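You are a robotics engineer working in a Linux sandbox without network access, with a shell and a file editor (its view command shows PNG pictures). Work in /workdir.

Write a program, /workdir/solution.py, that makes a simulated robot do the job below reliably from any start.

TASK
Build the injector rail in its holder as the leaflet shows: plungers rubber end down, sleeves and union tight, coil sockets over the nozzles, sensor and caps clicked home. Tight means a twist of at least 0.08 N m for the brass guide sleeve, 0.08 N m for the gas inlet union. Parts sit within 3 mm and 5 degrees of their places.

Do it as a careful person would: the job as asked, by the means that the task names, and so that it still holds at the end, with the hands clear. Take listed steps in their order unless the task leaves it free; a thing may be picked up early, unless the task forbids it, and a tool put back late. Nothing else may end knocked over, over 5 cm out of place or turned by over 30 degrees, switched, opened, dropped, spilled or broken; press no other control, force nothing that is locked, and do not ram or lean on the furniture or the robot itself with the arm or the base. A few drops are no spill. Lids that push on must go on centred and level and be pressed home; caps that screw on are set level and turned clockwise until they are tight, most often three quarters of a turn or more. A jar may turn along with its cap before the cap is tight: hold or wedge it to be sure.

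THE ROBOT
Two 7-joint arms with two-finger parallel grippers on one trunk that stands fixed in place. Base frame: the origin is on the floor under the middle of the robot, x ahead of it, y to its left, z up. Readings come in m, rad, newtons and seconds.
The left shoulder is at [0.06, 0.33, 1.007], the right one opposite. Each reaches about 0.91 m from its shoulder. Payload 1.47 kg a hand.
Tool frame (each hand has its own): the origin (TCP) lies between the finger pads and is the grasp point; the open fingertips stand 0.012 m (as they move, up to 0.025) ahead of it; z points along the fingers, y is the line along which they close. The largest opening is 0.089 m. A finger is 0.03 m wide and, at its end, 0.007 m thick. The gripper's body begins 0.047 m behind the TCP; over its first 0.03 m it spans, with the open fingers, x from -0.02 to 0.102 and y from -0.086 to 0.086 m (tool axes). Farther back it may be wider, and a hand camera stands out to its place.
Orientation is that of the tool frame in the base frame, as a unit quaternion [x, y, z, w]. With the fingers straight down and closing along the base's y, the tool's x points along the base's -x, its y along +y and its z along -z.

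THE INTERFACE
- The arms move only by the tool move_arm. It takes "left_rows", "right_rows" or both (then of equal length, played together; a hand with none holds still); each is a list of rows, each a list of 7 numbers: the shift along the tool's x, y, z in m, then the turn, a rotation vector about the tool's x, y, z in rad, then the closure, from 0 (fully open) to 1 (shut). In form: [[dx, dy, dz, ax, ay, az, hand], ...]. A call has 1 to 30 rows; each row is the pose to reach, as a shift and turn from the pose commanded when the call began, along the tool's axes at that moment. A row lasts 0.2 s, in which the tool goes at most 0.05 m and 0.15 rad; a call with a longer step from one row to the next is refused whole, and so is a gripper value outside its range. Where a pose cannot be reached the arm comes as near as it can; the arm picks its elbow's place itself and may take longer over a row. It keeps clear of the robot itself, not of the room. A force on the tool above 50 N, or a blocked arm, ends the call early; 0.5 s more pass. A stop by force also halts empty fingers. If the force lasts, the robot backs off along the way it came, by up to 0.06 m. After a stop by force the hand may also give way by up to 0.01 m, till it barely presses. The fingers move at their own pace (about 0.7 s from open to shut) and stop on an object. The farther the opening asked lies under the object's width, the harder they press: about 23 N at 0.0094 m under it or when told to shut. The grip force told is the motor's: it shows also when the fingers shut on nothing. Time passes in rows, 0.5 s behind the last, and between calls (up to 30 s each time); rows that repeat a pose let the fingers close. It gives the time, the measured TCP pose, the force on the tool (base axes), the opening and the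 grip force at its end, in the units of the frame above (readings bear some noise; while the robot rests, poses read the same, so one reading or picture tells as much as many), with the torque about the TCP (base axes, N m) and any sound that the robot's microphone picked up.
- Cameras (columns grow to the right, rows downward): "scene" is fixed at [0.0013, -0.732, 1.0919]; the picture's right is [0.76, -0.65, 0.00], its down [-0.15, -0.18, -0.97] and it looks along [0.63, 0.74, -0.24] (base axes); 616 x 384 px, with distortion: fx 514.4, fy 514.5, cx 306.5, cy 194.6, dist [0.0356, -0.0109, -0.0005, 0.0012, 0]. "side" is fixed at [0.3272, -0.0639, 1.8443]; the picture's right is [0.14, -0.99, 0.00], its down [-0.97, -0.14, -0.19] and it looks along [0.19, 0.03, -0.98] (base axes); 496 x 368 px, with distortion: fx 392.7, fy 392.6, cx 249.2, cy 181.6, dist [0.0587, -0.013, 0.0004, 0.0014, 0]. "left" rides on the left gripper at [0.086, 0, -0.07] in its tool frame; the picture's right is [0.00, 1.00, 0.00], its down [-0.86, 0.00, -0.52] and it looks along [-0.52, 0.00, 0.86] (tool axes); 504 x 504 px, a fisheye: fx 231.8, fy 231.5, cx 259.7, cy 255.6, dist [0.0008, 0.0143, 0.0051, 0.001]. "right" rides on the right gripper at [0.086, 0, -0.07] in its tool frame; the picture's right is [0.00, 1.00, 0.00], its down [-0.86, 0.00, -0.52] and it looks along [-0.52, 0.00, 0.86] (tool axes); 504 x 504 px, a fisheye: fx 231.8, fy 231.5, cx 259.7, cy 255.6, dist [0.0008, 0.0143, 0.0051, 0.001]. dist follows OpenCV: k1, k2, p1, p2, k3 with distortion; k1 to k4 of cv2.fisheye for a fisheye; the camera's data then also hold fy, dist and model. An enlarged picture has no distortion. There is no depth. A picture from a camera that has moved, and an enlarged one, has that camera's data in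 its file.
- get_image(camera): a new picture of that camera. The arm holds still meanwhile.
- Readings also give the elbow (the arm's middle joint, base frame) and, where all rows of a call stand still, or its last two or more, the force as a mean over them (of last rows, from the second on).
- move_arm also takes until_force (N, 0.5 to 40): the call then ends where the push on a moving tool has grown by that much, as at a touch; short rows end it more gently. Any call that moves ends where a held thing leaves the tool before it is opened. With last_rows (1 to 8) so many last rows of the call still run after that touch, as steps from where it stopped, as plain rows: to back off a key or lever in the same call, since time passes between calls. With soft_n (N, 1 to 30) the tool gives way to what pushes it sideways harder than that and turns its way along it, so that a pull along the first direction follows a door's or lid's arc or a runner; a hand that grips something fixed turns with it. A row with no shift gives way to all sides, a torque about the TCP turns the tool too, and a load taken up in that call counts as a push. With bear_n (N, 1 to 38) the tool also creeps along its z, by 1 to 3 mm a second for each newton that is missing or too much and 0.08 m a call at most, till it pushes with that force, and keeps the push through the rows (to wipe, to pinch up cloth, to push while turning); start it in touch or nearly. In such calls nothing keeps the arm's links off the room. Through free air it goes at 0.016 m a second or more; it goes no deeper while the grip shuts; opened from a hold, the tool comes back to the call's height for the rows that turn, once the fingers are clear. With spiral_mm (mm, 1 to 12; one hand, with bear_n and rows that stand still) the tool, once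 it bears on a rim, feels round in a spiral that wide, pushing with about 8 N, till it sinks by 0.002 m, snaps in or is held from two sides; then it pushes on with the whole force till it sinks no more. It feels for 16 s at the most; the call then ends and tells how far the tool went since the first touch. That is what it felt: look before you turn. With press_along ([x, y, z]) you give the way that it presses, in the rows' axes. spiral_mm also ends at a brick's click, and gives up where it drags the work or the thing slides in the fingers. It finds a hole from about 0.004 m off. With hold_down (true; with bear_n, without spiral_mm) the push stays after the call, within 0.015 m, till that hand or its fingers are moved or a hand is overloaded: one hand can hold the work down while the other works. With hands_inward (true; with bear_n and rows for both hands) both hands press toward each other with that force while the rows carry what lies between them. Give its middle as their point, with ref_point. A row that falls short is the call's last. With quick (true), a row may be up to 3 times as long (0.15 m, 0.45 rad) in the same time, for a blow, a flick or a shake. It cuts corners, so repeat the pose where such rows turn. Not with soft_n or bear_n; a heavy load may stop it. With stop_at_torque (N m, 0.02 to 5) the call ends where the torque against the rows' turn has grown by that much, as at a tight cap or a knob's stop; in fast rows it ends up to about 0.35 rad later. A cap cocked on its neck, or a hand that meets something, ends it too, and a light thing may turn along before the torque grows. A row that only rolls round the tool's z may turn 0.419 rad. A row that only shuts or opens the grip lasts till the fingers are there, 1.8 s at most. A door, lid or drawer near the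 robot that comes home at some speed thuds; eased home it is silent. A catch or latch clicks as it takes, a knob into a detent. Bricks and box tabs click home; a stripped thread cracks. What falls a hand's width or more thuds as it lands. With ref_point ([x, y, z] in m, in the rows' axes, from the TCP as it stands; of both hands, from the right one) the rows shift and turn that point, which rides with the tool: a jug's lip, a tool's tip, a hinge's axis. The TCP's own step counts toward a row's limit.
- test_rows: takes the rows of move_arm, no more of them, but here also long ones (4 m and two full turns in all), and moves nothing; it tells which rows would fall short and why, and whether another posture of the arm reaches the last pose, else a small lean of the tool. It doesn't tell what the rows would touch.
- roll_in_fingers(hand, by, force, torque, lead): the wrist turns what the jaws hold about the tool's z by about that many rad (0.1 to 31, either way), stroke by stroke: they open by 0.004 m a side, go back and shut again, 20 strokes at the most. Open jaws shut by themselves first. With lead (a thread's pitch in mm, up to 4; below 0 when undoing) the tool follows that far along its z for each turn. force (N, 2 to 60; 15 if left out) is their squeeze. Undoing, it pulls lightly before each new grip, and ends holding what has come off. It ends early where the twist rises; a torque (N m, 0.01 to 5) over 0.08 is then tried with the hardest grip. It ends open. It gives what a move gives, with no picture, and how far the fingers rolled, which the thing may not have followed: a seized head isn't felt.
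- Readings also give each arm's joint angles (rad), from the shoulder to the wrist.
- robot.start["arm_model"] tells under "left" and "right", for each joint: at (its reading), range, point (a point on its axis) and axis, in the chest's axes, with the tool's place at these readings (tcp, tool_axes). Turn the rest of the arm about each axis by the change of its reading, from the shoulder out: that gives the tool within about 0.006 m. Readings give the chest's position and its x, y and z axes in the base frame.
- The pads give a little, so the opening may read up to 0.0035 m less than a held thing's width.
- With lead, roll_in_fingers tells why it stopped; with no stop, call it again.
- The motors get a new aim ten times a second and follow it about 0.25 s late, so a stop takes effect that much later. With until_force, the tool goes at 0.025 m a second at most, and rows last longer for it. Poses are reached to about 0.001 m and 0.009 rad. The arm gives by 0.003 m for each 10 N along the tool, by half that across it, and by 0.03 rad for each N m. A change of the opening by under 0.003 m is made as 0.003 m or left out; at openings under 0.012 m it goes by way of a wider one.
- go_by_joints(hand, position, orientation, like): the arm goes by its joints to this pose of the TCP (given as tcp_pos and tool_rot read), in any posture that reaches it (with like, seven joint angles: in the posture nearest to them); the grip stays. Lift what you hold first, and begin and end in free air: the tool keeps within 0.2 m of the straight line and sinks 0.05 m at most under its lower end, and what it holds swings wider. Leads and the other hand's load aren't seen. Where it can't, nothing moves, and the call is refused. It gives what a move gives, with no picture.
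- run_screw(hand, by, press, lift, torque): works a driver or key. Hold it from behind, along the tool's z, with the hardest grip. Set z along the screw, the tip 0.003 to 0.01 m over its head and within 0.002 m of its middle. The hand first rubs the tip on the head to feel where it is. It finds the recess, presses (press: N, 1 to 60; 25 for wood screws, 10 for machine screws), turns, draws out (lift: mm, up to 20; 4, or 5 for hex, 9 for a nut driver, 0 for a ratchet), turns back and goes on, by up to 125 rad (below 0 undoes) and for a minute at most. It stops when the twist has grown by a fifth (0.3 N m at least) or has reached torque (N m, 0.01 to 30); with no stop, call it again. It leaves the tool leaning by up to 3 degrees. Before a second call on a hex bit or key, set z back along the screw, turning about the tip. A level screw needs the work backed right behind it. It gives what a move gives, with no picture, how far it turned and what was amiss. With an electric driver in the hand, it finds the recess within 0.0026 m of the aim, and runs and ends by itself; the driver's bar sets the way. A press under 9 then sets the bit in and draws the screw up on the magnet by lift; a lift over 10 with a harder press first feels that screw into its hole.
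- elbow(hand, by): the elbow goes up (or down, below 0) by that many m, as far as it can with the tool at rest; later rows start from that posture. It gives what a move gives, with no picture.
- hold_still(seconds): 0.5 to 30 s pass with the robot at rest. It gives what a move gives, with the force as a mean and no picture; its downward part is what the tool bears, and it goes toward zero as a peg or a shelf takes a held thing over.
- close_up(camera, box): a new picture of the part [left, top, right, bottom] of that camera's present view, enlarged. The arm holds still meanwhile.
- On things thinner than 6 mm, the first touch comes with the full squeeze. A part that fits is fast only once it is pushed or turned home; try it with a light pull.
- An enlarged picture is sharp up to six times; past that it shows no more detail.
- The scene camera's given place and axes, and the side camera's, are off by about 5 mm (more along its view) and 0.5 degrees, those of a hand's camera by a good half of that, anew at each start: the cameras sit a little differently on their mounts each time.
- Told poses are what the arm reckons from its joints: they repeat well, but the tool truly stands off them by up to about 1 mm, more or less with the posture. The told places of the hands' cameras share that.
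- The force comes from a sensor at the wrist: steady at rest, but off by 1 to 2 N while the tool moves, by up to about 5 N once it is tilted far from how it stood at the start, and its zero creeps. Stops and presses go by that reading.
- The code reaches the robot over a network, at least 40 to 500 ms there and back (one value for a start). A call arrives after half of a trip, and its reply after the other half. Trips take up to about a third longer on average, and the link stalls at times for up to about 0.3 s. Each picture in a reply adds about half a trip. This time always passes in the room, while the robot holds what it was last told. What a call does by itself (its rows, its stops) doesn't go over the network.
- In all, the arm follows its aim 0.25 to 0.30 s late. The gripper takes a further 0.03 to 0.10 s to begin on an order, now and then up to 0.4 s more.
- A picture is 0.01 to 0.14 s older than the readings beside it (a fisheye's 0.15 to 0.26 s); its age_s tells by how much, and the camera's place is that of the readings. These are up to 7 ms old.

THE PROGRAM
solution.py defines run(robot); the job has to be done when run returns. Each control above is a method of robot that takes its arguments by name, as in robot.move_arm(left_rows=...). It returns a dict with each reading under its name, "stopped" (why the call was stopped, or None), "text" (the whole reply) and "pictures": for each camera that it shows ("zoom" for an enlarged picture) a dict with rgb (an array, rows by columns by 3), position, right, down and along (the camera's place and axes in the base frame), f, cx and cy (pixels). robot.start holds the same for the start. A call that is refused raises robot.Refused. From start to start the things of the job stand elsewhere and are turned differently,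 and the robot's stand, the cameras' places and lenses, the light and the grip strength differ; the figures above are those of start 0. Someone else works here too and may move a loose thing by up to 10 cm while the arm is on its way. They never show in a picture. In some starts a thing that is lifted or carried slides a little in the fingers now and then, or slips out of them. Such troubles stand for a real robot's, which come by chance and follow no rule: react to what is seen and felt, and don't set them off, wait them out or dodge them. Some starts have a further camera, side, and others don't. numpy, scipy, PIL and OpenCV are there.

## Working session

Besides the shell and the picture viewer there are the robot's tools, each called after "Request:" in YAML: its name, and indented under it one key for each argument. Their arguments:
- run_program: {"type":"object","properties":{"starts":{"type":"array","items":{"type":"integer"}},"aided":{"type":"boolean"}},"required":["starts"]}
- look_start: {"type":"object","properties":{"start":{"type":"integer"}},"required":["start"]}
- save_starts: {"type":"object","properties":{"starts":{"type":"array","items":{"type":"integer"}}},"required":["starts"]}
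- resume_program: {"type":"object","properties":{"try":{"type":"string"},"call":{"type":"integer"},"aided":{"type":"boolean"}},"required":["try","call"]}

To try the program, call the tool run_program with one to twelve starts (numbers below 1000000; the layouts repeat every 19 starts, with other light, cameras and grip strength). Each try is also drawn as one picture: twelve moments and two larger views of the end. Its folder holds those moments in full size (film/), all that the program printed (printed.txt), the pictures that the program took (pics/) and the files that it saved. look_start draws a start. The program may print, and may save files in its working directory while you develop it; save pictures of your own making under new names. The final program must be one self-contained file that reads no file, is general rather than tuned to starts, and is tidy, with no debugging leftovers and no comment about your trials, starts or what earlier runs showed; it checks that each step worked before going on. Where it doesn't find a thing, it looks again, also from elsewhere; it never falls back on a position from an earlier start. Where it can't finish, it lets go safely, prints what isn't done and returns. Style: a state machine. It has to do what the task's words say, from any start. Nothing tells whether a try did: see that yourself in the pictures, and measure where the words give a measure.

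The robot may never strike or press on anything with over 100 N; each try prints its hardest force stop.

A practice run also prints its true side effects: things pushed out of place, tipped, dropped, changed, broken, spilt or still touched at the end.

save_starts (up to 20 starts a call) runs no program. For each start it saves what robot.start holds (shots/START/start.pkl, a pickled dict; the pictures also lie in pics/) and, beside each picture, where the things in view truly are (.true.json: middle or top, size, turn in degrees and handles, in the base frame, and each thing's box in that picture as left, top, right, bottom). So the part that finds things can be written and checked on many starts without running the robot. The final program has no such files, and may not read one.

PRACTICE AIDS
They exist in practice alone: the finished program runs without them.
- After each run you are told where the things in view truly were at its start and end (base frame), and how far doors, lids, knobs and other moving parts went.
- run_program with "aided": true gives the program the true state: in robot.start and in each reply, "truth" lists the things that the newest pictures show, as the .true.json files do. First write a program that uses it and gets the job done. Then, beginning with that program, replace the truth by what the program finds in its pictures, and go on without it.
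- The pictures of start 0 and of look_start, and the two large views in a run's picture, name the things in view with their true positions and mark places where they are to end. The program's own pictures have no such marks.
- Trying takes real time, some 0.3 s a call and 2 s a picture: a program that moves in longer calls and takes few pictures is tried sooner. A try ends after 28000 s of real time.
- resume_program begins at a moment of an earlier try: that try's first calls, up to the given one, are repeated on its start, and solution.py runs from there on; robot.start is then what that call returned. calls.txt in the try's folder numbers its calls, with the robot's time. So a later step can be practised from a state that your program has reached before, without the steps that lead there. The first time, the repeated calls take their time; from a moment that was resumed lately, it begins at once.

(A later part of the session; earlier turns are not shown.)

```bash
cd /workdir; ls -la . src dev; wc -l src/*; cat src/a_geometry.py
```

```text
.:
total 52
drwxr-xr-x  9 agent agent  4096 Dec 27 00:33 .
drwxr-xr-x 22 root  root   4096 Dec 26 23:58 ..
drwxr-xr-x  2 agent agent  4096 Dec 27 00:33 data
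drwxr-xr-x  2 agent agent  4096 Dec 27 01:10 dev
drwxr-xr-x  2 agent agent  4096 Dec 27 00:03 pics
drwxr-xr-x 33 agent agent  4096 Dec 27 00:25 runs
drwxr-xr-x 21 agent agent  4096 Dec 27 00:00 shots
-rw-r--r--  1 agent agent 15900 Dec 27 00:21 solution.py
drwxr-xr-x  2 agent agent  4096 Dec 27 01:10 src
drwxr-xr-x  3 agent agent  4096 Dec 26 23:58 start0

dev:
total 100
drwxr-xr-x 2 agent agent 4096 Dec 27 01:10 .
drwxr-xr-x 9 agent agent 4096 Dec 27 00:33 ..
-rw-r--r-- 1 agent agent 3494 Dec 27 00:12 cal0.py
-rw-r--r-- 1 agent agent 4140 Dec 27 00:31 cal1.py
-rw-r--r-- 1 agent agent 1122 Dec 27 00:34 col0.py
-rw-r--r-- 1 agent agent 1874 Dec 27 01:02 lib.py
-rw-r--r-- 1 agent agent 1484 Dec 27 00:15 m1.py
-rw-r--r-- 1 agent agent 1626 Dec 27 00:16 m2.py
-rw-r--r-- 1 agent agent 1114 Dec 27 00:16 m3.py
-rw-r--r-- 1 agent agent 2243 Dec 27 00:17 m4.py
-rw-r--r-- 1 agent agent  933 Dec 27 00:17 m5.py
-rw-r--r-- 1 agent agent  800 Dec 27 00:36 m6.py
-rw-r--r-- 1 agent agent 4217 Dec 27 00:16 meas.py
-rw-r--r-- 1 agent agent  906 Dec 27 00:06 mont.py
-rw-r--r-- 1 agent agent 1386 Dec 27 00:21 survey_x.py
-rw-r--r-- 1 agent agent  946 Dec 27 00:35 t0.py
-rw-r--r-- 1 agent agent 1913 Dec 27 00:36 t1.py
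-rw-r--r-- 1 agent agent  489 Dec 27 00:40 t2.py
-rw-r--r-- 1 agent agent  227 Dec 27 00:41 t3.py
-rw-r--r-- 1 agent agent 1659 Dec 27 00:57 t4.py
-rw-r--r-- 1 agent agent  518 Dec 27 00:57 t5.py
-rw-r--r-- 1 agent agent 1848 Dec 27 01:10 t6.py
-rw-r--r-- 1 agent agent 3738 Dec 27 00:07 xlib.py

src:
total 84
drwxr-xr-x 2 agent agent  4096 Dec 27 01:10 .
drwxr-xr-x 9 agent agent  4096 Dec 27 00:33 ..
-rw-r--r-- 1 agent agent 10065 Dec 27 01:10 a_geometry.py
-rw-r--r-- 1 agent agent  6103 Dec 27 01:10 b_things.py
-rw-r--r-- 1 agent agent  6069 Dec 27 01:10 c_arm.py
-rw-r--r-- 1 agent agent 11211 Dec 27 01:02 d_camera.py
-rw-r--r-- 1 agent agent  8586 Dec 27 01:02 e_vision.py
-rw-r--r-- 1 agent agent 10242 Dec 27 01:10 f_scene.py
-rw-r--r-- 1 agent agent  9734 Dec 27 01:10 g_planner.py
  226 src/a_geometry.py
  126 src/b_things.py
  134 src/c_arm.py
  213 src/d_camera.py
  149 src/e_vision.py
  183 src/f_scene.py
  193 src/g_planner.py
 1224 total
"""Builds the four-cylinder injector rail in its holder, step by step as the leaflet shows.

The hand cameras are calibrated against the bench, every thing is found by colour and then measured by
fitting its edges, and a state machine takes each part from where it rests to its seat.
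Lengths are in m, except in the drawings of the shapes, which are in mm.
"""
from dataclasses import dataclass, replace
from functools import cached_property, lru_cache
from itertools import islice

import cv2
import numpy as np
from scipy.optimize import least_squares
from scipy.spatial import cKDTree
from scipy.spatial.transform import Rotation

MM = 0.001
EX, EY, UP = np.eye(3)
HANDS = ("left", "right")


# ---------------------------------------------------------------- poses

def turn(vector):
    return Rotation.from_rotvec(vector).as_matrix()


def turn_vector(matrix):
    return Rotation.from_matrix(matrix).as_rotvec()


def unit(vector):
    return vector / np.maximum(np.linalg.norm(vector, axis=-1, keepdims=True), 1e-12)


def level(angle):
    """The level direction at this angle from the base's x."""
    return np.array([np.cos(angle), np.sin(angle), 0.0])


def heading(vector):
    return float(np.arctan2(vector[1], vector[0]))


def angle_between(a, b):
    return float(np.arccos(np.clip(unit(a) @ unit(b), -1, 1)))


def grid(*axes):
    """Every combination of the given values, one to a row."""
    return np.stack(np.meshgrid(*axes, indexing="ij"), -1).reshape(-1, len(axes))


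def shortest_turn(a, b):
    """The smallest rotation that takes direction a to direction b."""
    return turn(unit(np.cross(a, b)) * angle_between(a, b))


class Pose:
    """A place p with axes R."""

    def __init__(self, p=(0, 0, 0), R=None):
        self.p = np.array(p, float)
        self.R = np.eye(3) if R is None else np.array(R, float)

    def __matmul__(self, other):
        return Pose(self.p + self.R @ other.p, self.R @ other.R)

    def inverse(self):
        return Pose(-self.R.T @ self.p, self.R.T)

    def to_world(self, points):
        return np.asarray(points) @ self.R.T + self.p

    def to_local(self, points):
        return (np.asarray(points) - self.p) @ self.R

    def shifted(self, shift):
        return Pose(self.p + shift, self.R)

    def turned(self, matrix, about):
        return Pose(about + matrix @ (self.p - about), matrix @ self.R)

    @property
    def axis(self):
        return self.R[:, 2]


# ---------------------------------------------------------------- shapes

class Solid:
    """A convex solid between two matching rings of corners. Of a smooth one's sides only the outline shows."""

    def __init__(self, low, high, smooth=False):
        self.low, self.high, self.smooth = np.array(low, float) * MM, np.array(high, float) * MM, smooth
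        self.corners = np.vstack([self.low, self.high])
        middle = self.corners.mean(0)
        sides = np.cross(np.roll(self.low, -1, 0) - self.low, self.high - self.low)
        ends = [np.cross(ring[1] - ring[0], ring[2] - ring[1]) for ring in (self.low, self.high)]
        normals = unit(np.vstack([sides, *ends]))
        anchors = np.vstack([self.low, self.low[0], self.high[0]])
        self.normals = normals * np.sign(((anchors - middle) * normals).sum(1))[:, None]
        self.offsets = (self.normals * anchors).sum(1)

    def moved(self, shift, swing=(0, 0, 0)):
        place = Pose(shift, turn(swing))
        return Solid(place.to_world(self.low / MM), place.to_world(self.high / MM), self.smooth)

    def edges(self):
        """Each edge as its two ends, the normals of its two faces and whether it is sharp."""
        count = len(self.low)
        for i in range(count):
            after, side = (i + 1) % count, self.normals[i]
            yield self.low[i], self.low[after], side, self.normals[count], True
            yield self.high[i], self.high[after], side, self.normals[count + 1], True
            yield self.low[i], self.high[i], side, self.normals[i - 1], not self.smooth

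    def triangles(self):
        """Its faces as triangles, each with its normal as a fourth row."""
        count = len(self.low)
        for i in range(count):
            after = (i + 1) % count
            yield self.low[i], self.low[after], self.high[i], self.normals[i]
            yield self.low[after], self.high[after], self.high[i], self.normals[i]
            yield self.low[i], self.low[after], self.low.mean(0), self.normals[count]
            yield self.high[i], self.high[after], self.high.mean(0), self.normals[count + 1]


def ring(radius, z, x=0.0, corners=24):
    angles = np.arange(corners) * 2 * np.pi / corners
    return np.c_[x + radius * np.cos(angles), radius * np.sin(angles), np.full(corners, z)]


def lathe(*profile, x=0.0, corners=24):
    """A turned body from its (radius, z) profile."""
    swell = 1 + (np.pi / corners) ** 2 / 3
    return [Solid(ring(r0 * swell, z0, x, corners), ring(r1 * swell, z1, x, corners), True)
            for (r0, z0), (r1, z1) in zip(profile, profile[1:]) if z1 > z0]


def hexagon(across, z0, z1):
    radius = across / np.sqrt(3)
    return Solid(ring(radius, z0, corners=6), ring(radius, z1, corners=6))


def prism(x0, x1, outline):
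    """A bar along x with this (y, z) outline."""
    return Solid([(x0, *corner) for corner in outline], [(x1, *corner) for corner in outline])


def box(x0, x1, y0, y1, z0, z1):
    return prism(x0, x1, [(y0, z0), (y1, z0), (y1, z1), (y0, z1)])


class Shape:
    """Convex solids listed by their colour, and the rims (radius, x, z, which way they face) of holes along z."""

    def __init__(self, rims=(), spacing=1.5, **paints):
        self.rims, self.spacing = rims, spacing * MM
        self.solids = [solid for solids in paints.values() for solid in solids]
        self.colours = [colour for colour, solids in paints.items() for _ in solids]
        self.normals = np.vstack([solid.normals for solid in self.solids]).astype(np.float32)
        self.offsets = np.concatenate([solid.offsets for solid in self.solids]).astype(np.float32)
        self.firsts = np.cumsum([0] + [len(solid.offsets) for solid in self.solids[:-1]])
        self.corners = np.vstack([solid.corners for solid in self.solids])
        bulks = [np.ptp(solid.corners, axis=0).prod() for solid in self.solids]
        self.middle = np.average([solid.corners.mean(0) for solid in self.solids], 0, bulks)
        self.radius = np.linalg.norm(self.corners - self.middle, axis=1).max()

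    @cached_property
    def edges(self):
        """Points along all edges, with their tangents, their two faces' normals, their sharpness and their length."""
        edges = [edge for solid in self.solids for edge in solid.edges()]
        for radius, x, z, facing in self.rims:
            rim = ring(radius * 1.006, z, x) * MM
            edges += [(a, b, facing * UP, facing * UP, True) for a, b in zip(rim, np.roll(rim, -1, 0))]
        starts, ends, first, second, sharp = (np.array(column) for column in zip(*edges))
        lengths = np.linalg.norm(ends - starts, axis=1)
        counts = np.maximum(1, np.round(lengths / self.spacing)).astype(int)
        edge = np.repeat(np.arange(len(counts)), counts)
        part = np.concatenate([(np.arange(count) + 0.5) / count for count in counts])
        return (starts[edge] + (ends - starts)[edge] * part[:, None], unit(ends - starts)[edge],
                first[edge], second[edge], sharp[edge], (lengths / counts)[edge])

    @cached_property
    def skin(self):
        """Points spread evenly over the outside, with their normals and colours."""
        faces = [(face, colour) for solid, colour in zip(self.solids, self.colours) for face in solid.triangles()]
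        a, b, c, normals = np.array([face for face, _ in faces]).transpose(1, 0, 2)
        areas = np.cumsum(np.linalg.norm(np.cross(b - a, c - a), axis=1)) / 2
        steps = np.arange(int(areas[-1] / (1.5 * self.spacing) ** 2)) + 0.5
        face = np.searchsorted(areas, steps / len(steps) * areas[-1])
        u, v = np.sqrt(steps * 0.7549 % 1)[:, None], (steps * 0.5698 % 1)[:, None]
        points = a[face] + u * (b - a)[face] + u * v * (c - b)[face]
        outside = self.distance(points + 0.2 * MM * normals[face]) > 0
        for radius, x, z, _ in self.rims:
            outside &= np.linalg.norm(points / MM - (x, 0, z), axis=1) > radius
        return points[outside], normals[face][outside], np.array([colour for _, colour in faces])[face][outside]

    @cached_property
    def cloud(self):
        """Points on its faces and sharp edges, to check clearances with."""
        return np.vstack([self.skin[0], self.edges[0][self.edges[4]]])

    def hides(self, points, eye, grow=-0.12 * MM):
        """Which of these points the shape covers, seen from the eye (all in its own frame)."""
        near = points.astype(np.float32) @ self.normals.T - self.offsets - np.float32(grow)
        far = eye.astype(np.float32) @ self.normals.T - self.offsets - np.float32(grow)
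        with np.errstate(divide="ignore", invalid="ignore"):
            crossing = near / (near - far)
        enter = np.where(near > 0, np.where(far > 0, 2, crossing), 0)
        leave = np.where((near <= 0) & (far > 0), crossing, 1)
        return (np.maximum.reduceat(enter, self.firsts, 1) < np.minimum.reduceat(leave, self.firsts, 1)).any(1)

    def edges_seen(self, eye):
        """The points, tangents and lengths of the edges that show from the eye."""
        points, tangents, first, second, sharp, lengths = self.edges
        first, second = (((eye - points) * normals).sum(1) > 0 for normals in (first, second))
        index = np.flatnonzero((first != second) | (first & sharp))
        index = index[~self.hides(points[index], eye)]
        return points[index], tangents[index], lengths[index]

    def distance(self, points):
        """How far points of its own frame are from the shape, at least; below zero inside."""
        beyond = points.astype(np.float32) @ self.normals.T - self.offsets
        return np.maximum.reduceat(beyond, self.firsts, 1).min(1)
```

```bash
cd /workdir; cat src/b_things.py src/c_arm.py
```

```text
# ---------------------------------------------------------------- the things of the job

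class Kind:
    """A sort of thing.

    rests: each (tilt, spin) in degrees in which it can rest besides upright.
    jaws: where it can be gripped, as (closing direction, width, middle); the first is the grip for seating it.
    A turned thing looks the same all round its z, and a closing direction of None is any across that.
    """

    def __init__(self, name, count, shape, rests=(), jaws=(), turned=False):
        self.name, self.count, self.shape, self.turned = name, count, shape, turned
        self.jaws = [(closing, width * MM, np.array(middle) * MM) for closing, width, middle in jaws]
        self.rests = []
        for tilt, spin in ((0, 0), *rests):
            axes = turn(EY * np.radians(tilt)) @ turn(UP * np.radians(spin))
            self.rests.append(Pose(-axes @ shape.middle * (1, 1, 0) - UP * (shape.corners @ axes[2]).min(), axes))


class Thing:
    """One thing, where it was last seen."""

    def __init__(self, kind, pose):
        self.kind, self.shape, self.pose = kind, kind.shape, pose

    @property
    def middle(self):
        return self.pose.to_world(self.shape.middle)

    @property
    def bottom(self):
        return self.pose.to_world(self.shape.corners)[:, 2].min()

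    @property
    def tilt(self):
        return angle_between(self.pose.axis, UP)


def wall(x0, x1, inner, outer):
    """A wall of the holder, chamfered on its inner side."""
    return prism(x0, x1, [(inner, 8), (outer, 8), (outer, 22), (inner + 2 * np.sign(inner), 22), (inner, 20)])


def round_jaws(width, heights, length):
    """Grips across a turned part at these heights, and the one from end to end."""
    return [*((None, width, (0, 0, height)) for height in heights), (UP, length, (0, 0, length / 2))]


STATIONS = (-63, -21, 21, 63)
SENSOR_PORT, UNION_PORT = -104.5, 104.5
RAIL_HEIGHT, HOLDER_FLOOR, BLOCK_HEIGHT, BLOCK_HOLE_FLOOR = 30, 8, 22, 10
BLOCK_HOLES = (-72, -36, 0, 36, 72)

LEAFLET = Kind("leaflet", 1, Shape(spacing=8, steel=[prism(-212, 212, [(0, 0), (190, 0), (147, 265)])]))
HOLDER = Kind("holder", 1, Shape(
    spacing=2.5,
    black=[box(-150, 150, -31.2, 31.2, 0, HOLDER_FLOOR), wall(-121, 121, 17.4, 25),
           wall(-121, -90.7, -17.4, -25), wall(90.7, 121, -17.4, -25),
           *(wall(-25, 25, 120.7, 129.6).moved((0, 0, 0), UP * side * np.pi / 2) for side in (-1, 1))],
    steel=[*lathe((7.8, 8), (7.8, 9.5), x=-140.6), *lathe((7.8, 8), (7.8, 9.5), x=140.6)]))
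BLOCK = Kind("block", 1, Shape(
    [(7, x, BLOCK_HEIGHT, 1) for x in BLOCK_HOLES], 2.5, wood=[box(-90, 90, -26, 26, 0, BLOCK_HEIGHT)]))
RAIL = Kind("rail", 1, Shape(
    [(6.4, SENSOR_PORT, RAIL_HEIGHT, 1), (8.2, UNION_PORT, RAIL_HEIGHT, 1),
     *((9.6, x, RAIL_HEIGHT, 1) for x in STATIONS)], 2,
    steel=[box(-120, 120, -17, 17, 0, RAIL_HEIGHT)],
    brass=[solid.moved((x, -17, 10.5), EX * np.pi / 2) for x in STATIONS
           for solid in lathe((5, 0), (5, 4), (3, 4), (3, 19), corners=12)]),
    jaws=[(EY, 34, (0, 0, 24.5))])
PLUNGER = Kind("plunger", 4, Shape(
    spacing=1.2, black=lathe((5, 0), (5, 1.5)), steel=lathe((6, 1.5), (6, 35), (5.1, 36))),
    [(90, 0)], round_jaws(12, (30, 26, 18, 8), 36), turned=True)
SLEEVE = Kind("sleeve", 4, Shape(
    [(6.6, 0, 0, -1)],
    brass=[*lathe((8.2, 0), (9, 0.8), (9, 6)), hexagon(22, 6, 14),
           *lathe((8, 14), (8, 44), (7, 45), (5, 45), (5, 51), (4, 52))]),
    [(95.6, 30)], round_jaws(16, (37, 33, 28, 41), 52), turned=True)
SENSOR = Kind("sensor", 1, Shape(
    brass=lathe((5.2, 0), (6, 0.8), (6, 10)), blue=lathe((10, 10), (10, 22.7), (8.7, 24), (7, 24), (7, 34.5))),
    [(90, 0)], round_jaws(20, (19.5, 24.5), 34.5), turned=True)
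UNION = Kind("union", 1, Shape(
    steel=[*lathe((7.2, 0), (8, 0.8), (8, 6)), hexagon(21, 6, 16),
           *lathe((6, 16), (6, 22.5), (7, 22.5), (5.8, 29), (7, 29), (5.8, 35.5), (7, 35.5), (5.8, 42))]),
    [(97, 30)], round_jaws(14, (28, 32, 36), 42), turned=True)
COIL = Kind("coil", 4, Shape(
    [(8.2, 0, 30.5, 1), (8.2, 0, 0, -1)],
    brass=[box(-12, 12, -13, 15.5, 0, 1.5), box(-12, 12, -13, 15.5, 29, 30.5), box(-12, 12, 13.5, 15.5, 1.5, 29)],
    red=[box(-14, 14, -15, 13.5, 1.5, 29)], black=[box(-8, 8, -27, -15, 17, 26.4)]),
    [(90, 0), (90, 180), (90, -90), (180, 0)],
    [(EX, 28, (0, 0, 24)), (EY, 42.5, (0, -5.75, 23)), (EX, 28, (0, 0, 7))])
CAP = Kind("cap", 4, Shape(spacing=1.2, black=lathe((9.9, 0), (9.9, 10.5), (8.4, 12))),
           [(90, 0)], round_jaws(19.8, (9.5, 3), 12), turned=True)
SMALL_PARTS = (COIL, SENSOR, SLEEVE, UNION, CAP, PLUNGER)
KINDS = (LEAFLET, HOLDER, BLOCK, RAIL, *SMALL_PARTS)
WRIST = Shape(steel=lathe((35, -55), (55, -25), (55, 25), (35, 55), corners=8))


def finger_tip(opening):
    """How far ahead of the TCP the fingertips stand."""
    return np.sqrt(0.055 ** 2 - (opening / 2 - 0.009) ** 2) - 0.0297


@lru_cache(maxsize=None)
def _hand_shapes(opening):
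    half, tip = opening / 2, finger_tip(opening * MM) / MM
    pad = [(-16, tip - 40), (16, tip - 40), (16, tip - 2), (14, tip), (-14, tip), (-16, tip - 2)]
    links = [(half + 3, tip - 40), (half + 17, tip - 36), (half + 42, tip - 64), (45, -98), (10, -80)]
    finger = [Solid(*([(x, y, z) for x, z in pad] for y in (half, half + 6.5))),
              box(-8, 8, half + 6.5, half + 13, tip - 40, tip - 14), prism(-17, 17, links)]
    palm = Solid(*([(x * a, y * b, z) for a, b in ((1, 1), (1, -1), (-1, -1), (-1, 1))]
                   for x, y, z in ((20, 45, -47), (38, 55, -115))))
    front = finger + [solid.moved((0, 0, 0), UP * np.pi) for solid in finger] + [palm]
    rear = [*lathe((48, -300), (48, -115), corners=8), box(62, 103, -25, 25, -100, -47), box(20, 70, -15, 15, -140, -75)]
    return Shape(black=front), Shape(black=front + rear)


def finger_shape(opening):
    """What the hand camera sees of its gripper, in the tool frame."""
    return _hand_shapes(round(opening / MM * 2) / 2)[0]


def hand_shape(opening):
    """The whole gripper with its camera, in the tool frame."""
    return _hand_shapes(round(opening / MM * 2) / 2)[1]


# ---------------------------------------------------------------- arms

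UPPER_ARM, FOREARM, FOREARM_KINK, WRIST_OFFSET, TOOL_LENGTH = 0.2977, 0.3511, 0.222, 0.076, 0.2468
FULL_OPENING = 0.0888
USUAL_BENCH_HEIGHT = 0.74
DOWNWARD = np.diag([-1.0, 1.0, -1.0])


class Setback(Exception):
    """A step did not go as planned; the state machine takes stock and tries again."""


def tool_axes(yaw, lean=(0.0, 0.0, 0.0)):
    """Fingers down, turned by yaw about the vertical, then leaned by a level rotation vector."""
    return turn(lean) @ turn(UP * yaw) @ DOWNWARD


def yaw_and_lean(axes):
    upright = shortest_turn(UP, -axes[:, 2])
    return heading((upright.T @ axes @ DOWNWARD)[:, 0]), turn_vector(upright)


def closure_for(opening):
    """The gripper order that gives this opening."""
    return float(np.clip(1 - opening / FULL_OPENING, 0, 1))


class Arm:
    """One arm with its gripper: what it can reach, and its moves. Heights count from the bench as it finds it."""

    def __init__(self, robot, hand, readings):
        self.robot, self.hand, self.readings = robot, hand, readings
        self.side = 1 if hand == "left" else -1
        self.told_shoulder = np.add(readings["chest position"], robot.start["arm_model"][hand]["point"][1])
        self.bench = USUAL_BENCH_HEIGHT
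        self.closure = 0.0

    def reading(self, name):
        return np.array(self.readings[f"{self.hand}_{name}"])

    def told_pose(self):
        return Pose(self.reading("tcp_pos"), Rotation.from_quat(self.reading("tool_rot")).as_matrix())

    @property
    def pose(self):
        return self.told_pose().shifted(-UP * self.bench)

    @property
    def shoulder(self):
        return self.told_shoulder - UP * self.bench

    @property
    def width(self):
        return float(self.reading("width"))

    def call(self, control, **arguments):
        reply = getattr(self.robot, control)(**arguments)
        self.readings.update(reply)
        return reply

    def posture(self, places, axes, swivel=0.0):
        """For tool poses: the reach to spare, the roll of the last joint, the bend of the wrist and its place."""
        ahead = axes[..., 2]
        flange = places - TOOL_LENGTH * ahead
        forearm = unit(flange - self.shoulder)
        for _ in range(6):
            out = unit(forearm - (forearm * ahead).sum(-1, keepdims=True) * ahead)
            line = flange - WRIST_OFFSET * out - self.shoulder
            span = np.linalg.norm(line, axis=-1, keepdims=True)
            line = line / span
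            rise = unit(UP - line[..., 2:] * line)
            rise = np.cos(swivel) * rise + np.sin(swivel) * self.side * np.cross(rise, line)
            cosine = (FOREARM ** 2 + span ** 2 - UPPER_ARM ** 2) / (2 * FOREARM * span)
            dip = np.arccos(np.clip(cosine, -1, 1)) + FOREARM_KINK
            forearm = unit(forearm + np.cos(dip) * line - np.sin(dip) * rise)
        roll = np.arctan2(-(out * axes[..., 1]).sum(-1), (out * axes[..., 0]).sum(-1))
        bend = np.arccos(np.clip((forearm * ahead).sum(-1), -1, 1))
        return UPPER_ARM + FOREARM - span[..., 0], roll, bend, flange - WRIST_OFFSET * out

    def strain(self, places, axes):
        """For tool poses: 0 where the arm is at ease, more near its limits and infinite beyond them."""
        spare, roll, bend, _ = self.posture(places, axes)
        margins = np.array([(spare - 0.004) / 0.04, (0.45 - spare) / 0.08, (2.85 - np.abs(roll)) / 0.7,
                            (bend - 0.33) / 0.3, (2.5 - bend) / 0.4])
        return np.where(margins.min(0) > 0, (np.maximum(1 - margins, 0) ** 2).sum(0), np.inf)

    def way(self, start, goal, roll):
        """Poses along a straight line that turn the way round which keeps the last joint off its stops."""
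        (yaw0, lean0), (yaw1, lean1) = yaw_and_lean(start.R), yaw_and_lean(goal.R)
        ways = []
        for swing in (yaw1 - yaw0 + np.pi) % (2 * np.pi) - np.pi + 2 * np.pi * np.array([0, -1, 1]):
            count = int(np.ceil((abs(swing) + np.linalg.norm(lean1 - lean0)) / 0.9 + 1e-9))
            poses = [Pose(start.p + (goal.p - start.p) * part,
                          tool_axes(yaw0 + swing * part, lean0 + (lean1 - lean0) * part))
                     for part in np.arange(count + 1) / count]
            rolls = self.posture(np.array([pose.p for pose in poses]), np.array([pose.R for pose in poses]), 0.4)[1]
            end = np.unwrap(np.r_[roll, rolls])[-1]
            ways.append((abs(end) + 0.03 * abs(swing), end, poses[1:]))
        return min(ways, key=lambda way: way[0])[1:]

    def route(self, goals):
        """The corners of a path from here through the goals."""
        poses, roll = [self.pose], -self.side * self.reading("joint angles")[6]
        for goal in goals:
            roll, more = self.way(poses[-1], goal, roll)
            poses += more
        return poses[1:]

    def rows(self, poses):
        here = self.pose.inverse()
        steps = [here @ pose for pose in poses]
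        return {f"{self.hand}_rows": [[*step.p, *turn_vector(step.R), self.closure] for step in steps]}

    def follow(self, corners, step=0.035, rest=2, **options):
        """Goes along straight lines through the corners and rests for some rows; stops where a call is stopped."""
        poses, last = [], self.pose
        for corner in corners:
            swing = turn_vector(last.R.T @ corner.R)
            count = int(np.ceil(max(np.linalg.norm(corner.p - last.p) / step, np.linalg.norm(swing) / 0.13, 1e-9)))
            poses += [Pose(last.p + (corner.p - last.p) * part, last.R @ turn(swing * part))
                      for part in np.arange(1, count + 1) / count]
            last = corner
        poses += [last] * rest
        while True:
            reply = self.call("move_arm", **self.rows(poses[:24]), **options)
            poses = poses[24:]
            if reply["stopped"] or not poses:
                return reply

    def set_opening(self, opening):
        self.closure = closure_for(opening)
        return self.call("move_arm", **self.rows([self.pose]))
```

```bash
cd /workdir; cat src/d_camera.py src/e_vision.py
```

```text
# ---------------------------------------------------------------- pictures

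# Each colour as its log red/green, log blue/green and log green beside the bench's, and how far these spread.
COLOURS = {
    "bench": ((0, 0, -0.05), (0.05, 0.04, 0.25)),
    "steel": ((0.22, 0.16, 0.45), (0.06, 0.07, 0.35)),
    "black": ((0.26, 0.19, -0.6), (0.08, 0.07, 0.28)),
    "wood": ((0.62, -0.08, -0.05), (0.1, 0.08, 0.3)),
    "brass": ((0.42, -0.4, 0.3), (0.09, 0.13, 0.4)),
    "red": ((1.15, -0.15, -0.7), (0.22, 0.15, 0.4)),
    "blue": ((-0.35, 0.8, -0.1), (0.25, 0.22, 0.45)),
}
COLOUR_INDEX = {colour: index for index, colour in enumerate(COLOURS)}
SHINY = ("steel", "brass")


def told_pose(picture):
    axes = np.array([picture["right"], picture["down"], picture["along"]]).T
    return Pose(picture["position"], Rotation.from_matrix(axes).as_matrix())


class View:
    """An enlarged picture from a hand camera."""

    def __init__(self, picture, eye):
        self.rgb, self.eye, self.told = picture["rgb"], eye, told_pose(picture)
        self.f, self.centre = picture["f"], np.array([picture["cx"], picture["cy"]])
        self.size = np.array(self.rgb.shape[1::-1])
        self.fingers = finger_shape(eye.arm.width)

    @cached_property
    def pose(self):
        return (self.told @ self.eye.correction).shifted(-UP * self.eye.arm.bench)

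    @cached_property
    def tool(self):
        return (self.told @ self.eye.mount.inverse()).shifted(-UP * self.eye.arm.bench)

    def forget(self, *names):
        for name in names:
            vars(self).pop(name, None)

    def project(self, points):
        local = self.pose.to_local(points)
        return local[..., :2] / np.maximum(local[..., 2:], 1e-4) * self.f + self.centre

    def holds(self, pixels, margin=0):
        inside = (pixels >= margin) & (pixels <= self.size - 1 - margin)
        return inside[..., 0] & inside[..., 1]

    def rays(self, pixels):
        return np.concatenate([(pixels - self.centre) / self.f, np.ones_like(pixels[..., :1])], -1)

    def on_bench(self, pixels):
        """Where the rays through these pixels meet the bench."""
        pose = self.pose
        rays = self.rays(pixels) @ pose.R.T
        return pose.p - rays * pose.p[2] / np.minimum(rays[..., 2:], -1e-3)

    def from_above(self, image, corner, pitch, size, blend=cv2.INTER_LINEAR):
        """A level rectangle of an image of this view, with x along the columns and y along the rows."""
        pose = self.pose
        lens = np.array([[self.f, 0, self.centre[0]], [0, self.f, self.centre[1]], [0, 0, 1]])
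        warp = lens @ pose.R.T @ np.array([EX * pitch, EY * pitch, corner - pose.p]).T
        return cv2.warpPerspective(image, warp, size, flags=cv2.WARP_INVERSE_MAP | blend)

    def mask(self, solids, pose, grow=0):
        """The pixels that these solids cover."""
        mask = np.zeros(self.rgb.shape[:2], np.uint8)
        for solid in solids:
            corners = pose.to_world(solid.corners)
            ahead = self.pose.to_local(corners)[:, 2] > 0.01
            if ahead.sum() > 2:
                hull = cv2.convexHull(np.round(self.project(corners[ahead])).astype(np.int32))
                cv2.fillConvexPoly(mask, hull, 1)
        return cv2.dilate(mask, np.ones((2 * grow + 1,) * 2, np.uint8)) > 0

    def tints(self):
        tones = np.log(cv2.GaussianBlur(self.rgb.astype(np.float32), (0, 0), 0.9) + 6)
        return np.dstack([tones[..., 0] - tones[..., 1], tones[..., 2] - tones[..., 1], tones[..., 1]])

    @cached_property
    def likeness(self):
        """For each colour, how much each pixel speaks for it (100) or against it (-100); 0 on the hand."""
        tints = self.tints()
        coarse = np.ascontiguousarray(tints[::4, ::4])
        bench = (np.abs(coarse[..., :2] - self.eye.bench_tint) < 0.09).all(2)
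        usual = np.median(coarse[bench], 0) if bench.sum() > 50 else np.r_[self.eye.bench_tint, 4.6]
        weight = (np.abs(coarse - usual) < (0.1, 0.1, 0.6)).all(2).astype(np.float32)
        local = ((cv2.GaussianBlur(coarse * weight[..., None], (0, 0), 7) + 1e-3 * usual)
                 / (cv2.GaussianBlur(weight, (0, 0), 7)[..., None] + 1e-3))
        tints -= cv2.resize(local.astype(np.float32), tuple(self.size))
        gaps = np.array([np.sqrt(np.square(tints - np.float32(centre)) @ np.float32(spread) ** -2)
                         for centre, spread in COLOURS.values()])
        rival = np.minimum(np.minimum(gaps[0], 3.5), gaps.min(0) + 1.5)
        likeness = np.clip((rival - gaps) / 1.5, -1, 1)
        likeness[0] = np.clip((3 - gaps[0]) / 1.5, -1, 1)
        likeness[:, self.mask(self.fingers.solids, self.tool, 3)] = 0
        return (likeness * 100).astype(np.int8)

    def explain(self, thing):
        """Pixels that a known thing accounts for say nothing about other things."""
        for colour in set(thing.shape.colours):
            solids = [solid for solid, own in zip(thing.shape.solids, thing.shape.colours) if own == colour]
            covered = self.mask(solids, thing.pose, 2 + int(self.f / 200))
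            if thing.kind in (HOLDER, BLOCK) and colour != "steel":
                covered &= self.likeness[1:].max(0) <= np.maximum(self.likeness[COLOUR_INDEX[colour]], 30)
            self.likeness[:, covered] = 0


class Eye:
    """A hand camera."""

    def __init__(self, arm, picture):
        self.arm, self.lens = arm, {key: picture[key] for key in ("f", "cx", "cy", "dist")}
        self.size = np.array(picture["rgb"].shape[1::-1])
        self.mount = arm.told_pose().inverse() @ told_pose(picture)
        self.correction = Pose()
        self.bench_tint = None

    def pixel(self, direction):
        """Where a direction in the camera's axes falls in its fisheye picture."""
        angle = angle_between(direction, UP)
        bent = angle * (1 + self.lens["dist"] @ angle ** np.array([2, 4, 6, 8]))
        return np.array([self.lens["cx"], self.lens["cy"]]) + self.lens["f"] * bent * unit(direction[:2])

    def enlarge(self, direction, half_angle):
        half = np.clip(half_angle * self.lens["f"], self.size[0] / 12, self.size[0] / 4)
        middle = np.clip(self.pixel(direction), half, self.size - half - 1)
        frame = [int(round(value)) for value in (*(middle - half), *(middle + half))]
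        return View(self.arm.robot.close_up(camera=self.arm.hand, box=frame)["pictures"]["zoom"], self)

    def wide_view(self):
        """The widest picture that the fingers hardly reach into."""
        return self.enlarge(np.array([0, -0.29, 1]), 0.52)

    def close_view(self, point, radius):
        """A picture of what lies within this radius of a point."""
        direction = (self.arm.pose @ self.mount @ self.correction).to_local(point)
        return self.enlarge(direction, radius / np.linalg.norm(direction))

    def calibrate(self, views):
        """Finds the bench's tint and height and the camera's true seat, from the marks on the bench."""
        tints = np.vstack([view.tints()[::6, ::6, :2].reshape(-1, 2) for view in views])
        self.bench_tint = np.median(tints[tints[:, 0] < np.percentile(tints[:, 0], 60)], 0)
        for search, wobble in ((20, False), (5, True)):
            matches = match_marks(views, search)
            if len(matches) < 60:
                raise Setback(f"the {self.arm.hand} camera finds too few marks on the bench")
            self._adjust(views, matches, wobble)
            for view in views:
                view.forget("pose", "tool", *["likeness"] * wobble)

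    def _adjust(self, views, matches, wobble):
        """Makes matched rays meet on the bench; with wobble each view may be off a little by itself."""
        places, axes = np.array([view.told.p for view in views]), np.array([view.told.R for view in views])

        def misses(values):
            errors = values[:6] + (values[7:].reshape(-1, 6) if wobble else np.zeros((len(views), 6)))
            eyes, turned = places + np.einsum("nij,nj->ni", axes, errors[:, :3]), axes @ turn(errors[:, 3:])
            spots = []
            for columns in (matches[:, :4], matches[:, 4:]):
                view = columns[:, 0].astype(int)
                rays = np.einsum("nij,nj->ni", turned[view], columns[:, 1:])
                spots.append(eyes[view, :2] + rays[:, :2] * (values[6] - eyes[view, 2:]) / rays[:, 2:])
            miss = (spots[0] - spots[1]).ravel() / (0.3 * MM)
            return np.r_[miss / (1 + miss ** 2) ** 0.25, (values[7:].reshape(-1, 2, 3) / [[3e-4], [1e-3]]).ravel()]

        guess = np.r_[self.correction.p, turn_vector(self.correction.R), self.arm.bench, [0] * 6 * len(views) * wobble]
        best = least_squares(misses, guess, x_scale=1e-3, ftol=1e-4).x
        self.correction, self.arm.bench = Pose(best[:3], turn(best[3:6])), best[6]


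def match_marks(views, search, half=16, pitch=0.7 * MM, reach=0.48):
    """Pairs of (view, ray) that point at the same scratch on the bench."""
    grains, masks, matches = [], [], []
    for view in views:
        bench = cv2.morphologyEx((view.likeness[0] > 0).astype(np.uint8), cv2.MORPH_CLOSE, np.ones((5, 5)))
        masks.append(cv2.erode(bench, np.ones((31, 31)), borderValue=0))
        red = np.log(view.rgb[..., 0].astype(np.float32) + 3)
        grains.append(cv2.GaussianBlur(red, (0, 0), 0.8) - cv2.GaussianBlur(red, (0, 0), 4))

    def patch(index, spot, width):
        return views[index].from_above(grains[index], spot - width * pitch * (EX + EY), pitch, (2 * width + 1,) * 2)

    for first, view in enumerate(views):
        marks = cv2.goodFeaturesToTrack(grains[first], 45, 0.02, 22, mask=masks[first], blockSize=11)
        for spot in [] if marks is None else view.on_bench(marks[:, 0].astype(float)):
            for second, other in enumerate(views):
                pixel = other.project(spot)
                if (second == first or max(np.linalg.norm(spot - each.pose.p) for each in (view, other)) > reach
                        or not other.holds(pixel) or not masks[second][int(pixel[1]), int(pixel[0])]):
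                    continue
                peak = sharp_peak(cv2.matchTemplate(patch(second, spot, half + search), patch(first, spot, half),
                                                    cv2.TM_CCOEFF_NORMED))
                if peak is not None:
                    twin = spot + np.r_[peak - search, 0] * pitch
                    matches.append([first, *view.rays(view.project(spot)), second, *other.rays(other.project(twin))])
    return np.array(matches)


def sharp_peak(scores):
    """The column and row of the highest score, to a fraction, if it is high and falls off to all sides."""
    _, best, _, (column, row) = cv2.minMaxLoc(scores)
    if best < 0.72 or not (0 < column < len(scores) - 1 and 0 < row < len(scores) - 1):
        return None
    near = scores[row - 1:row + 2, column - 1:column + 2]
    slope = np.array([near[1, 2] - near[1, 0], near[2, 1] - near[0, 1]]) / 2
    twist = (near[2, 2] + near[0, 0] - near[0, 2] - near[2, 0]) / 4
    bend = np.array([[near[1, 2] + near[1, 0] - 2 * best, twist], [twist, near[2, 1] + near[0, 1] - 2 * best]])
    return (column, row) - np.linalg.solve(bend, slope) if np.linalg.eigvalsh(bend)[1] < -0.008 else None


# ---------------------------------------------------------------- measuring things by their edges

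def edge_marks(view, thing, reach, covers):
    """For each edge point in sight: the offsets and strengths of the picture's edges across it, its weight,
    how its offset grows with a shift and turn of the thing, and the size of a pixel there."""
    camera = view.pose
    points, tangents, lengths = thing.shape.edges_seen(thing.pose.to_local(camera.p))
    points, tangents = thing.pose.to_world(points), tangents @ thing.pose.R.T
    keep = view.holds(view.project(points), 4)
    for shape, pose in [(view.fingers, view.tool), *((cover.shape, cover.pose) for cover in covers)]:
        keep[keep] = ~shape.hides(pose.to_local(points[keep]), pose.to_local(camera.p),
                                  0.5 * MM if shape is view.fingers else -0.2 * MM)
    if keep.sum() < 8:
        return None
    points, tangents, lengths = points[keep], tangents[keep], lengths[keep]
    pixels, sight = view.project(points), unit(points - camera.p)
    across = np.cross(sight, tangents)
    weights = lengths * np.linalg.norm(across, axis=1)
    across = unit(across)
    along = unit(view.project(points + 1e-4 * tangents) - pixels)
    normal = np.c_[-along[:, 1], along[:, 0]]
    gain = ((view.project(points + 1e-4 * across) - pixels) * normal).sum(1) / 1e-4
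    gain = np.where(np.abs(gain) < 1, 1, gain)

    step = max(0.5, np.median(np.abs(gain)) * 0.1 * MM)
    steps = np.arange(-(count := int(reach * np.median(np.abs(gain)) / step) + 8), count + 1) * step
    lines = pixels[:, None] + steps[:, None] * normal[:, None]
    profile = sum(np.sqrt(cv2.remap(view.rgb, (lines + side * along[:, None]).astype(np.float32), None,
                                    cv2.INTER_LINEAR, borderMode=cv2.BORDER_REPLICATE) + np.float32(4))
                  for side in np.array([-2, 0, 2]) * step) / 3
    kernel = np.arange(-5, 6) * np.exp(-np.arange(-5, 6) ** 2 / 6)
    slope = np.linalg.norm(cv2.filter2D(profile, -1, kernel[None] / kernel[6:].sum()), axis=2)
    before, here, after = slope[:, :-2], slope[:, 1:-1], slope[:, 2:]
    strength = np.where((here > before) & (here >= after), here ** 2 / (here ** 2 + 0.5), 0)
    offsets = steps[1:-1] + step * (after - before) / (2 * np.maximum(2 * here - before - after, 1e-6))
    best = np.argsort(-strength * np.exp(-(steps[1:-1] / steps[-1]) ** 2), axis=1)[:, :6]
    return (np.take_along_axis(offsets, best, 1) / gain[:, None], np.take_along_axis(strength, best, 1), weights,
            np.c_[across, np.cross(points - thing.middle, across)], 1 / np.abs(gain))


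def fit_edges(thing, views, spread, axes=np.eye(3), reach=4 * MM, covers=(), expected=None):
    """Moves a thing onto its edges in the views. spread tells how far it may shift and turn, along the axes,
    from where it is expected. Gives the fitted thing and the share of its edges that the pictures show."""
    expected, thing = Thing(thing.kind, expected or thing.pose), Thing(thing.kind, thing.pose)
    freedoms = np.kron(np.eye(2), axes) * np.maximum(spread, 1e-6)
    covers = [cover for cover in covers
              if np.linalg.norm(cover.middle - thing.middle) < cover.shape.radius + thing.shape.radius + 0.06]
    share = 0.0
    for blurs in ((reach / 4, reach / 6, reach / 9), (0.5 * MM, 0.4 * MM, 0.3 * MM), (0.25 * MM,) * 4):
        marks = [edge_marks(view, thing, reach, covers) for view in views]
        marks = [mark for mark in marks if mark is not None]
        if not marks:
            return thing, 0.0
        offsets, strength, lengths, rates, pixel = (np.concatenate(column) for column in zip(*marks))
        weights = lengths * min(1 / (2 * MM), 30 * len(marks) ** 0.5 / lengths.sum())

        def support(change, blur):
            misses = offsets - (change @ rates.T)[..., None]
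            return strength * np.exp(-0.5 * misses ** 2 / (blur ** 2 + (0.5 * pixel[:, None]) ** 2))

        change = np.zeros(6)
        if reach > 2 * MM:
            loosest = np.argsort(spread[:3])[1:]
            trials = grid(*[np.linspace(-0.75, 0.75, 9) * reach] * 2) @ np.c_[axes.T[loosest], np.zeros((2, 3))]
            change = trials[np.argmax(support(trials, reach / 8).max(2) @ lengths)]
        strayed = np.linalg.solve(freedoms, np.r_[thing.middle - expected.middle,
                                                  turn_vector(thing.pose.R @ expected.pose.R.T)])
        for blur in np.repeat(blurs, 3):
            pulls = support(change, blur)
            total = pulls.sum(1)
            aims = (pulls * offsets).sum(1) / (total + 1e-9)
            scaled = rates @ freedoms
            trust = scaled.T * weights * total / (total + 0.15) / (0.3 * MM) ** 2
            change = freedoms @ np.linalg.solve(trust @ scaled + np.eye(6), trust @ aims - strayed)
        thing.pose = thing.pose.turned(turn(change[3:]), thing.middle).shifted(change[:3])
        share = support(change, 0.4 * MM).max(1) @ lengths / lengths.sum()
        reach = 1.5 * MM
    return thing, float(share)


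# ---------------------------------------------------------------- finding things by their colours

MAP_CORNER, MAP_PITCH, MAP_SIZE = np.array([0.2, -0.7, 0.0]), 2 * MM, (420, 700)
SIGHT_RANGE = 0.48


def colour_map(views, colours, height):
    """How much the views agree on these colours at this height, over the whole bench."""
    total, weight = np.zeros((2, *MAP_SIZE[::-1]), np.float32)
    for view in views:
        likeness = view.likeness[[COLOUR_INDEX[colour] for colour in colours]].max(0)
        seen = view.from_above((likeness.astype(np.int16) + 150).astype(np.uint8), MAP_CORNER + UP * height,
                               MAP_PITCH, MAP_SIZE, cv2.INTER_NEAREST)
        reach = np.sqrt(max(SIGHT_RANGE ** 2 - (view.pose.p[2] - height) ** 2, 0))
        below = np.round((view.pose.p - MAP_CORNER)[:2] / MAP_PITCH).astype(int)
        near = cv2.circle(np.zeros_like(seen), below.tolist(), int(reach / MAP_PITCH), 1, -1) * (seen > 0)
        total += (seen - np.float32(150)) * near
        weight += near
    return total / (weight + 0.2) / 100


def map_points(rows, columns):
    return MAP_CORNER + np.c_[columns, rows, np.zeros(len(rows))] * MAP_PITCH


def colour_agreement(shape, pose, shifts, views):
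    """For each shift of the pose: how much colour the shape accounts for, and how well it agrees, from -1 to 1."""
    points, normals, colours = (column[::max(1, len(shape.skin[0]) // 400)] for column in shape.skin)
    index, shiny = np.array([COLOUR_INDEX[colour] for colour in colours]), np.isin(colours, SHINY)
    points, normals = pose.to_world(points), normals @ pose.R.T
    total, weight = np.zeros((2, len(shifts)))
    for view in views:
        sight = unit(view.pose.p - points)
        facing = (sight * normals).sum(1)
        mirrors_bench = 2 * facing * normals[:, 2] < sight[:, 2]
        seen = (facing > 0) & ~(shiny & mirrors_bench)
        pixels = view.project(points[seen] + shifts[:, None])
        inside = view.holds(pixels)
        columns, rows = np.moveaxis(np.where(inside[..., None], pixels + 0.5, 0).astype(int), -1, 0)
        total += (view.likeness[index[seen], rows, columns] * inside) @ facing[seen] / 100
        weight += inside @ facing[seen]
    return total, total / (weight + 1)


def match_colours(kind, rest, spot, views):
    """The place and heading near a spot at which a kind's colours fit best: how much, how well, and the pose."""
    stride, swing = max(3 * MM, kind.shape.radius / 12), np.pi / 9
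    spins = not (kind.turned and abs(rest.axis[2]) > 0.9)
    best, yaws = (-np.inf,), np.arange(18 if spins else 1) * swing
    while stride > MM:
        shifts, before = np.c_[grid(*[np.arange(-2, 3) * stride] * 2), np.zeros(25)], best[0]
        for yaw in yaws:
            pose = Pose(spot, turn(UP * yaw)) @ rest
            total, agreement = colour_agreement(kind.shape, pose, shifts, views)
            i = np.argmax(total)
            if total[i] > best[0] + 1e-6:
                best = total[i], agreement[i], pose.shifted(shifts[i]), spot + shifts[i], yaw
        if best[0] < before + 0.02 * abs(best[0]) + 1:
            stride, swing = stride / 2, swing / 2
        spot, yaws = best[3], best[4] + swing / 2 * np.array([-1, 0, 1] if spins else [0])
    return best[:3]


def views_of(points, views, most):
    """The nearest views that show one of these points."""
    showing = [view for view in views if view.holds(view.project(points), 8).any()]
    return sorted(showing, key=lambda view: np.linalg.norm(view.pose.p - points.mean(0)))[:most]
```

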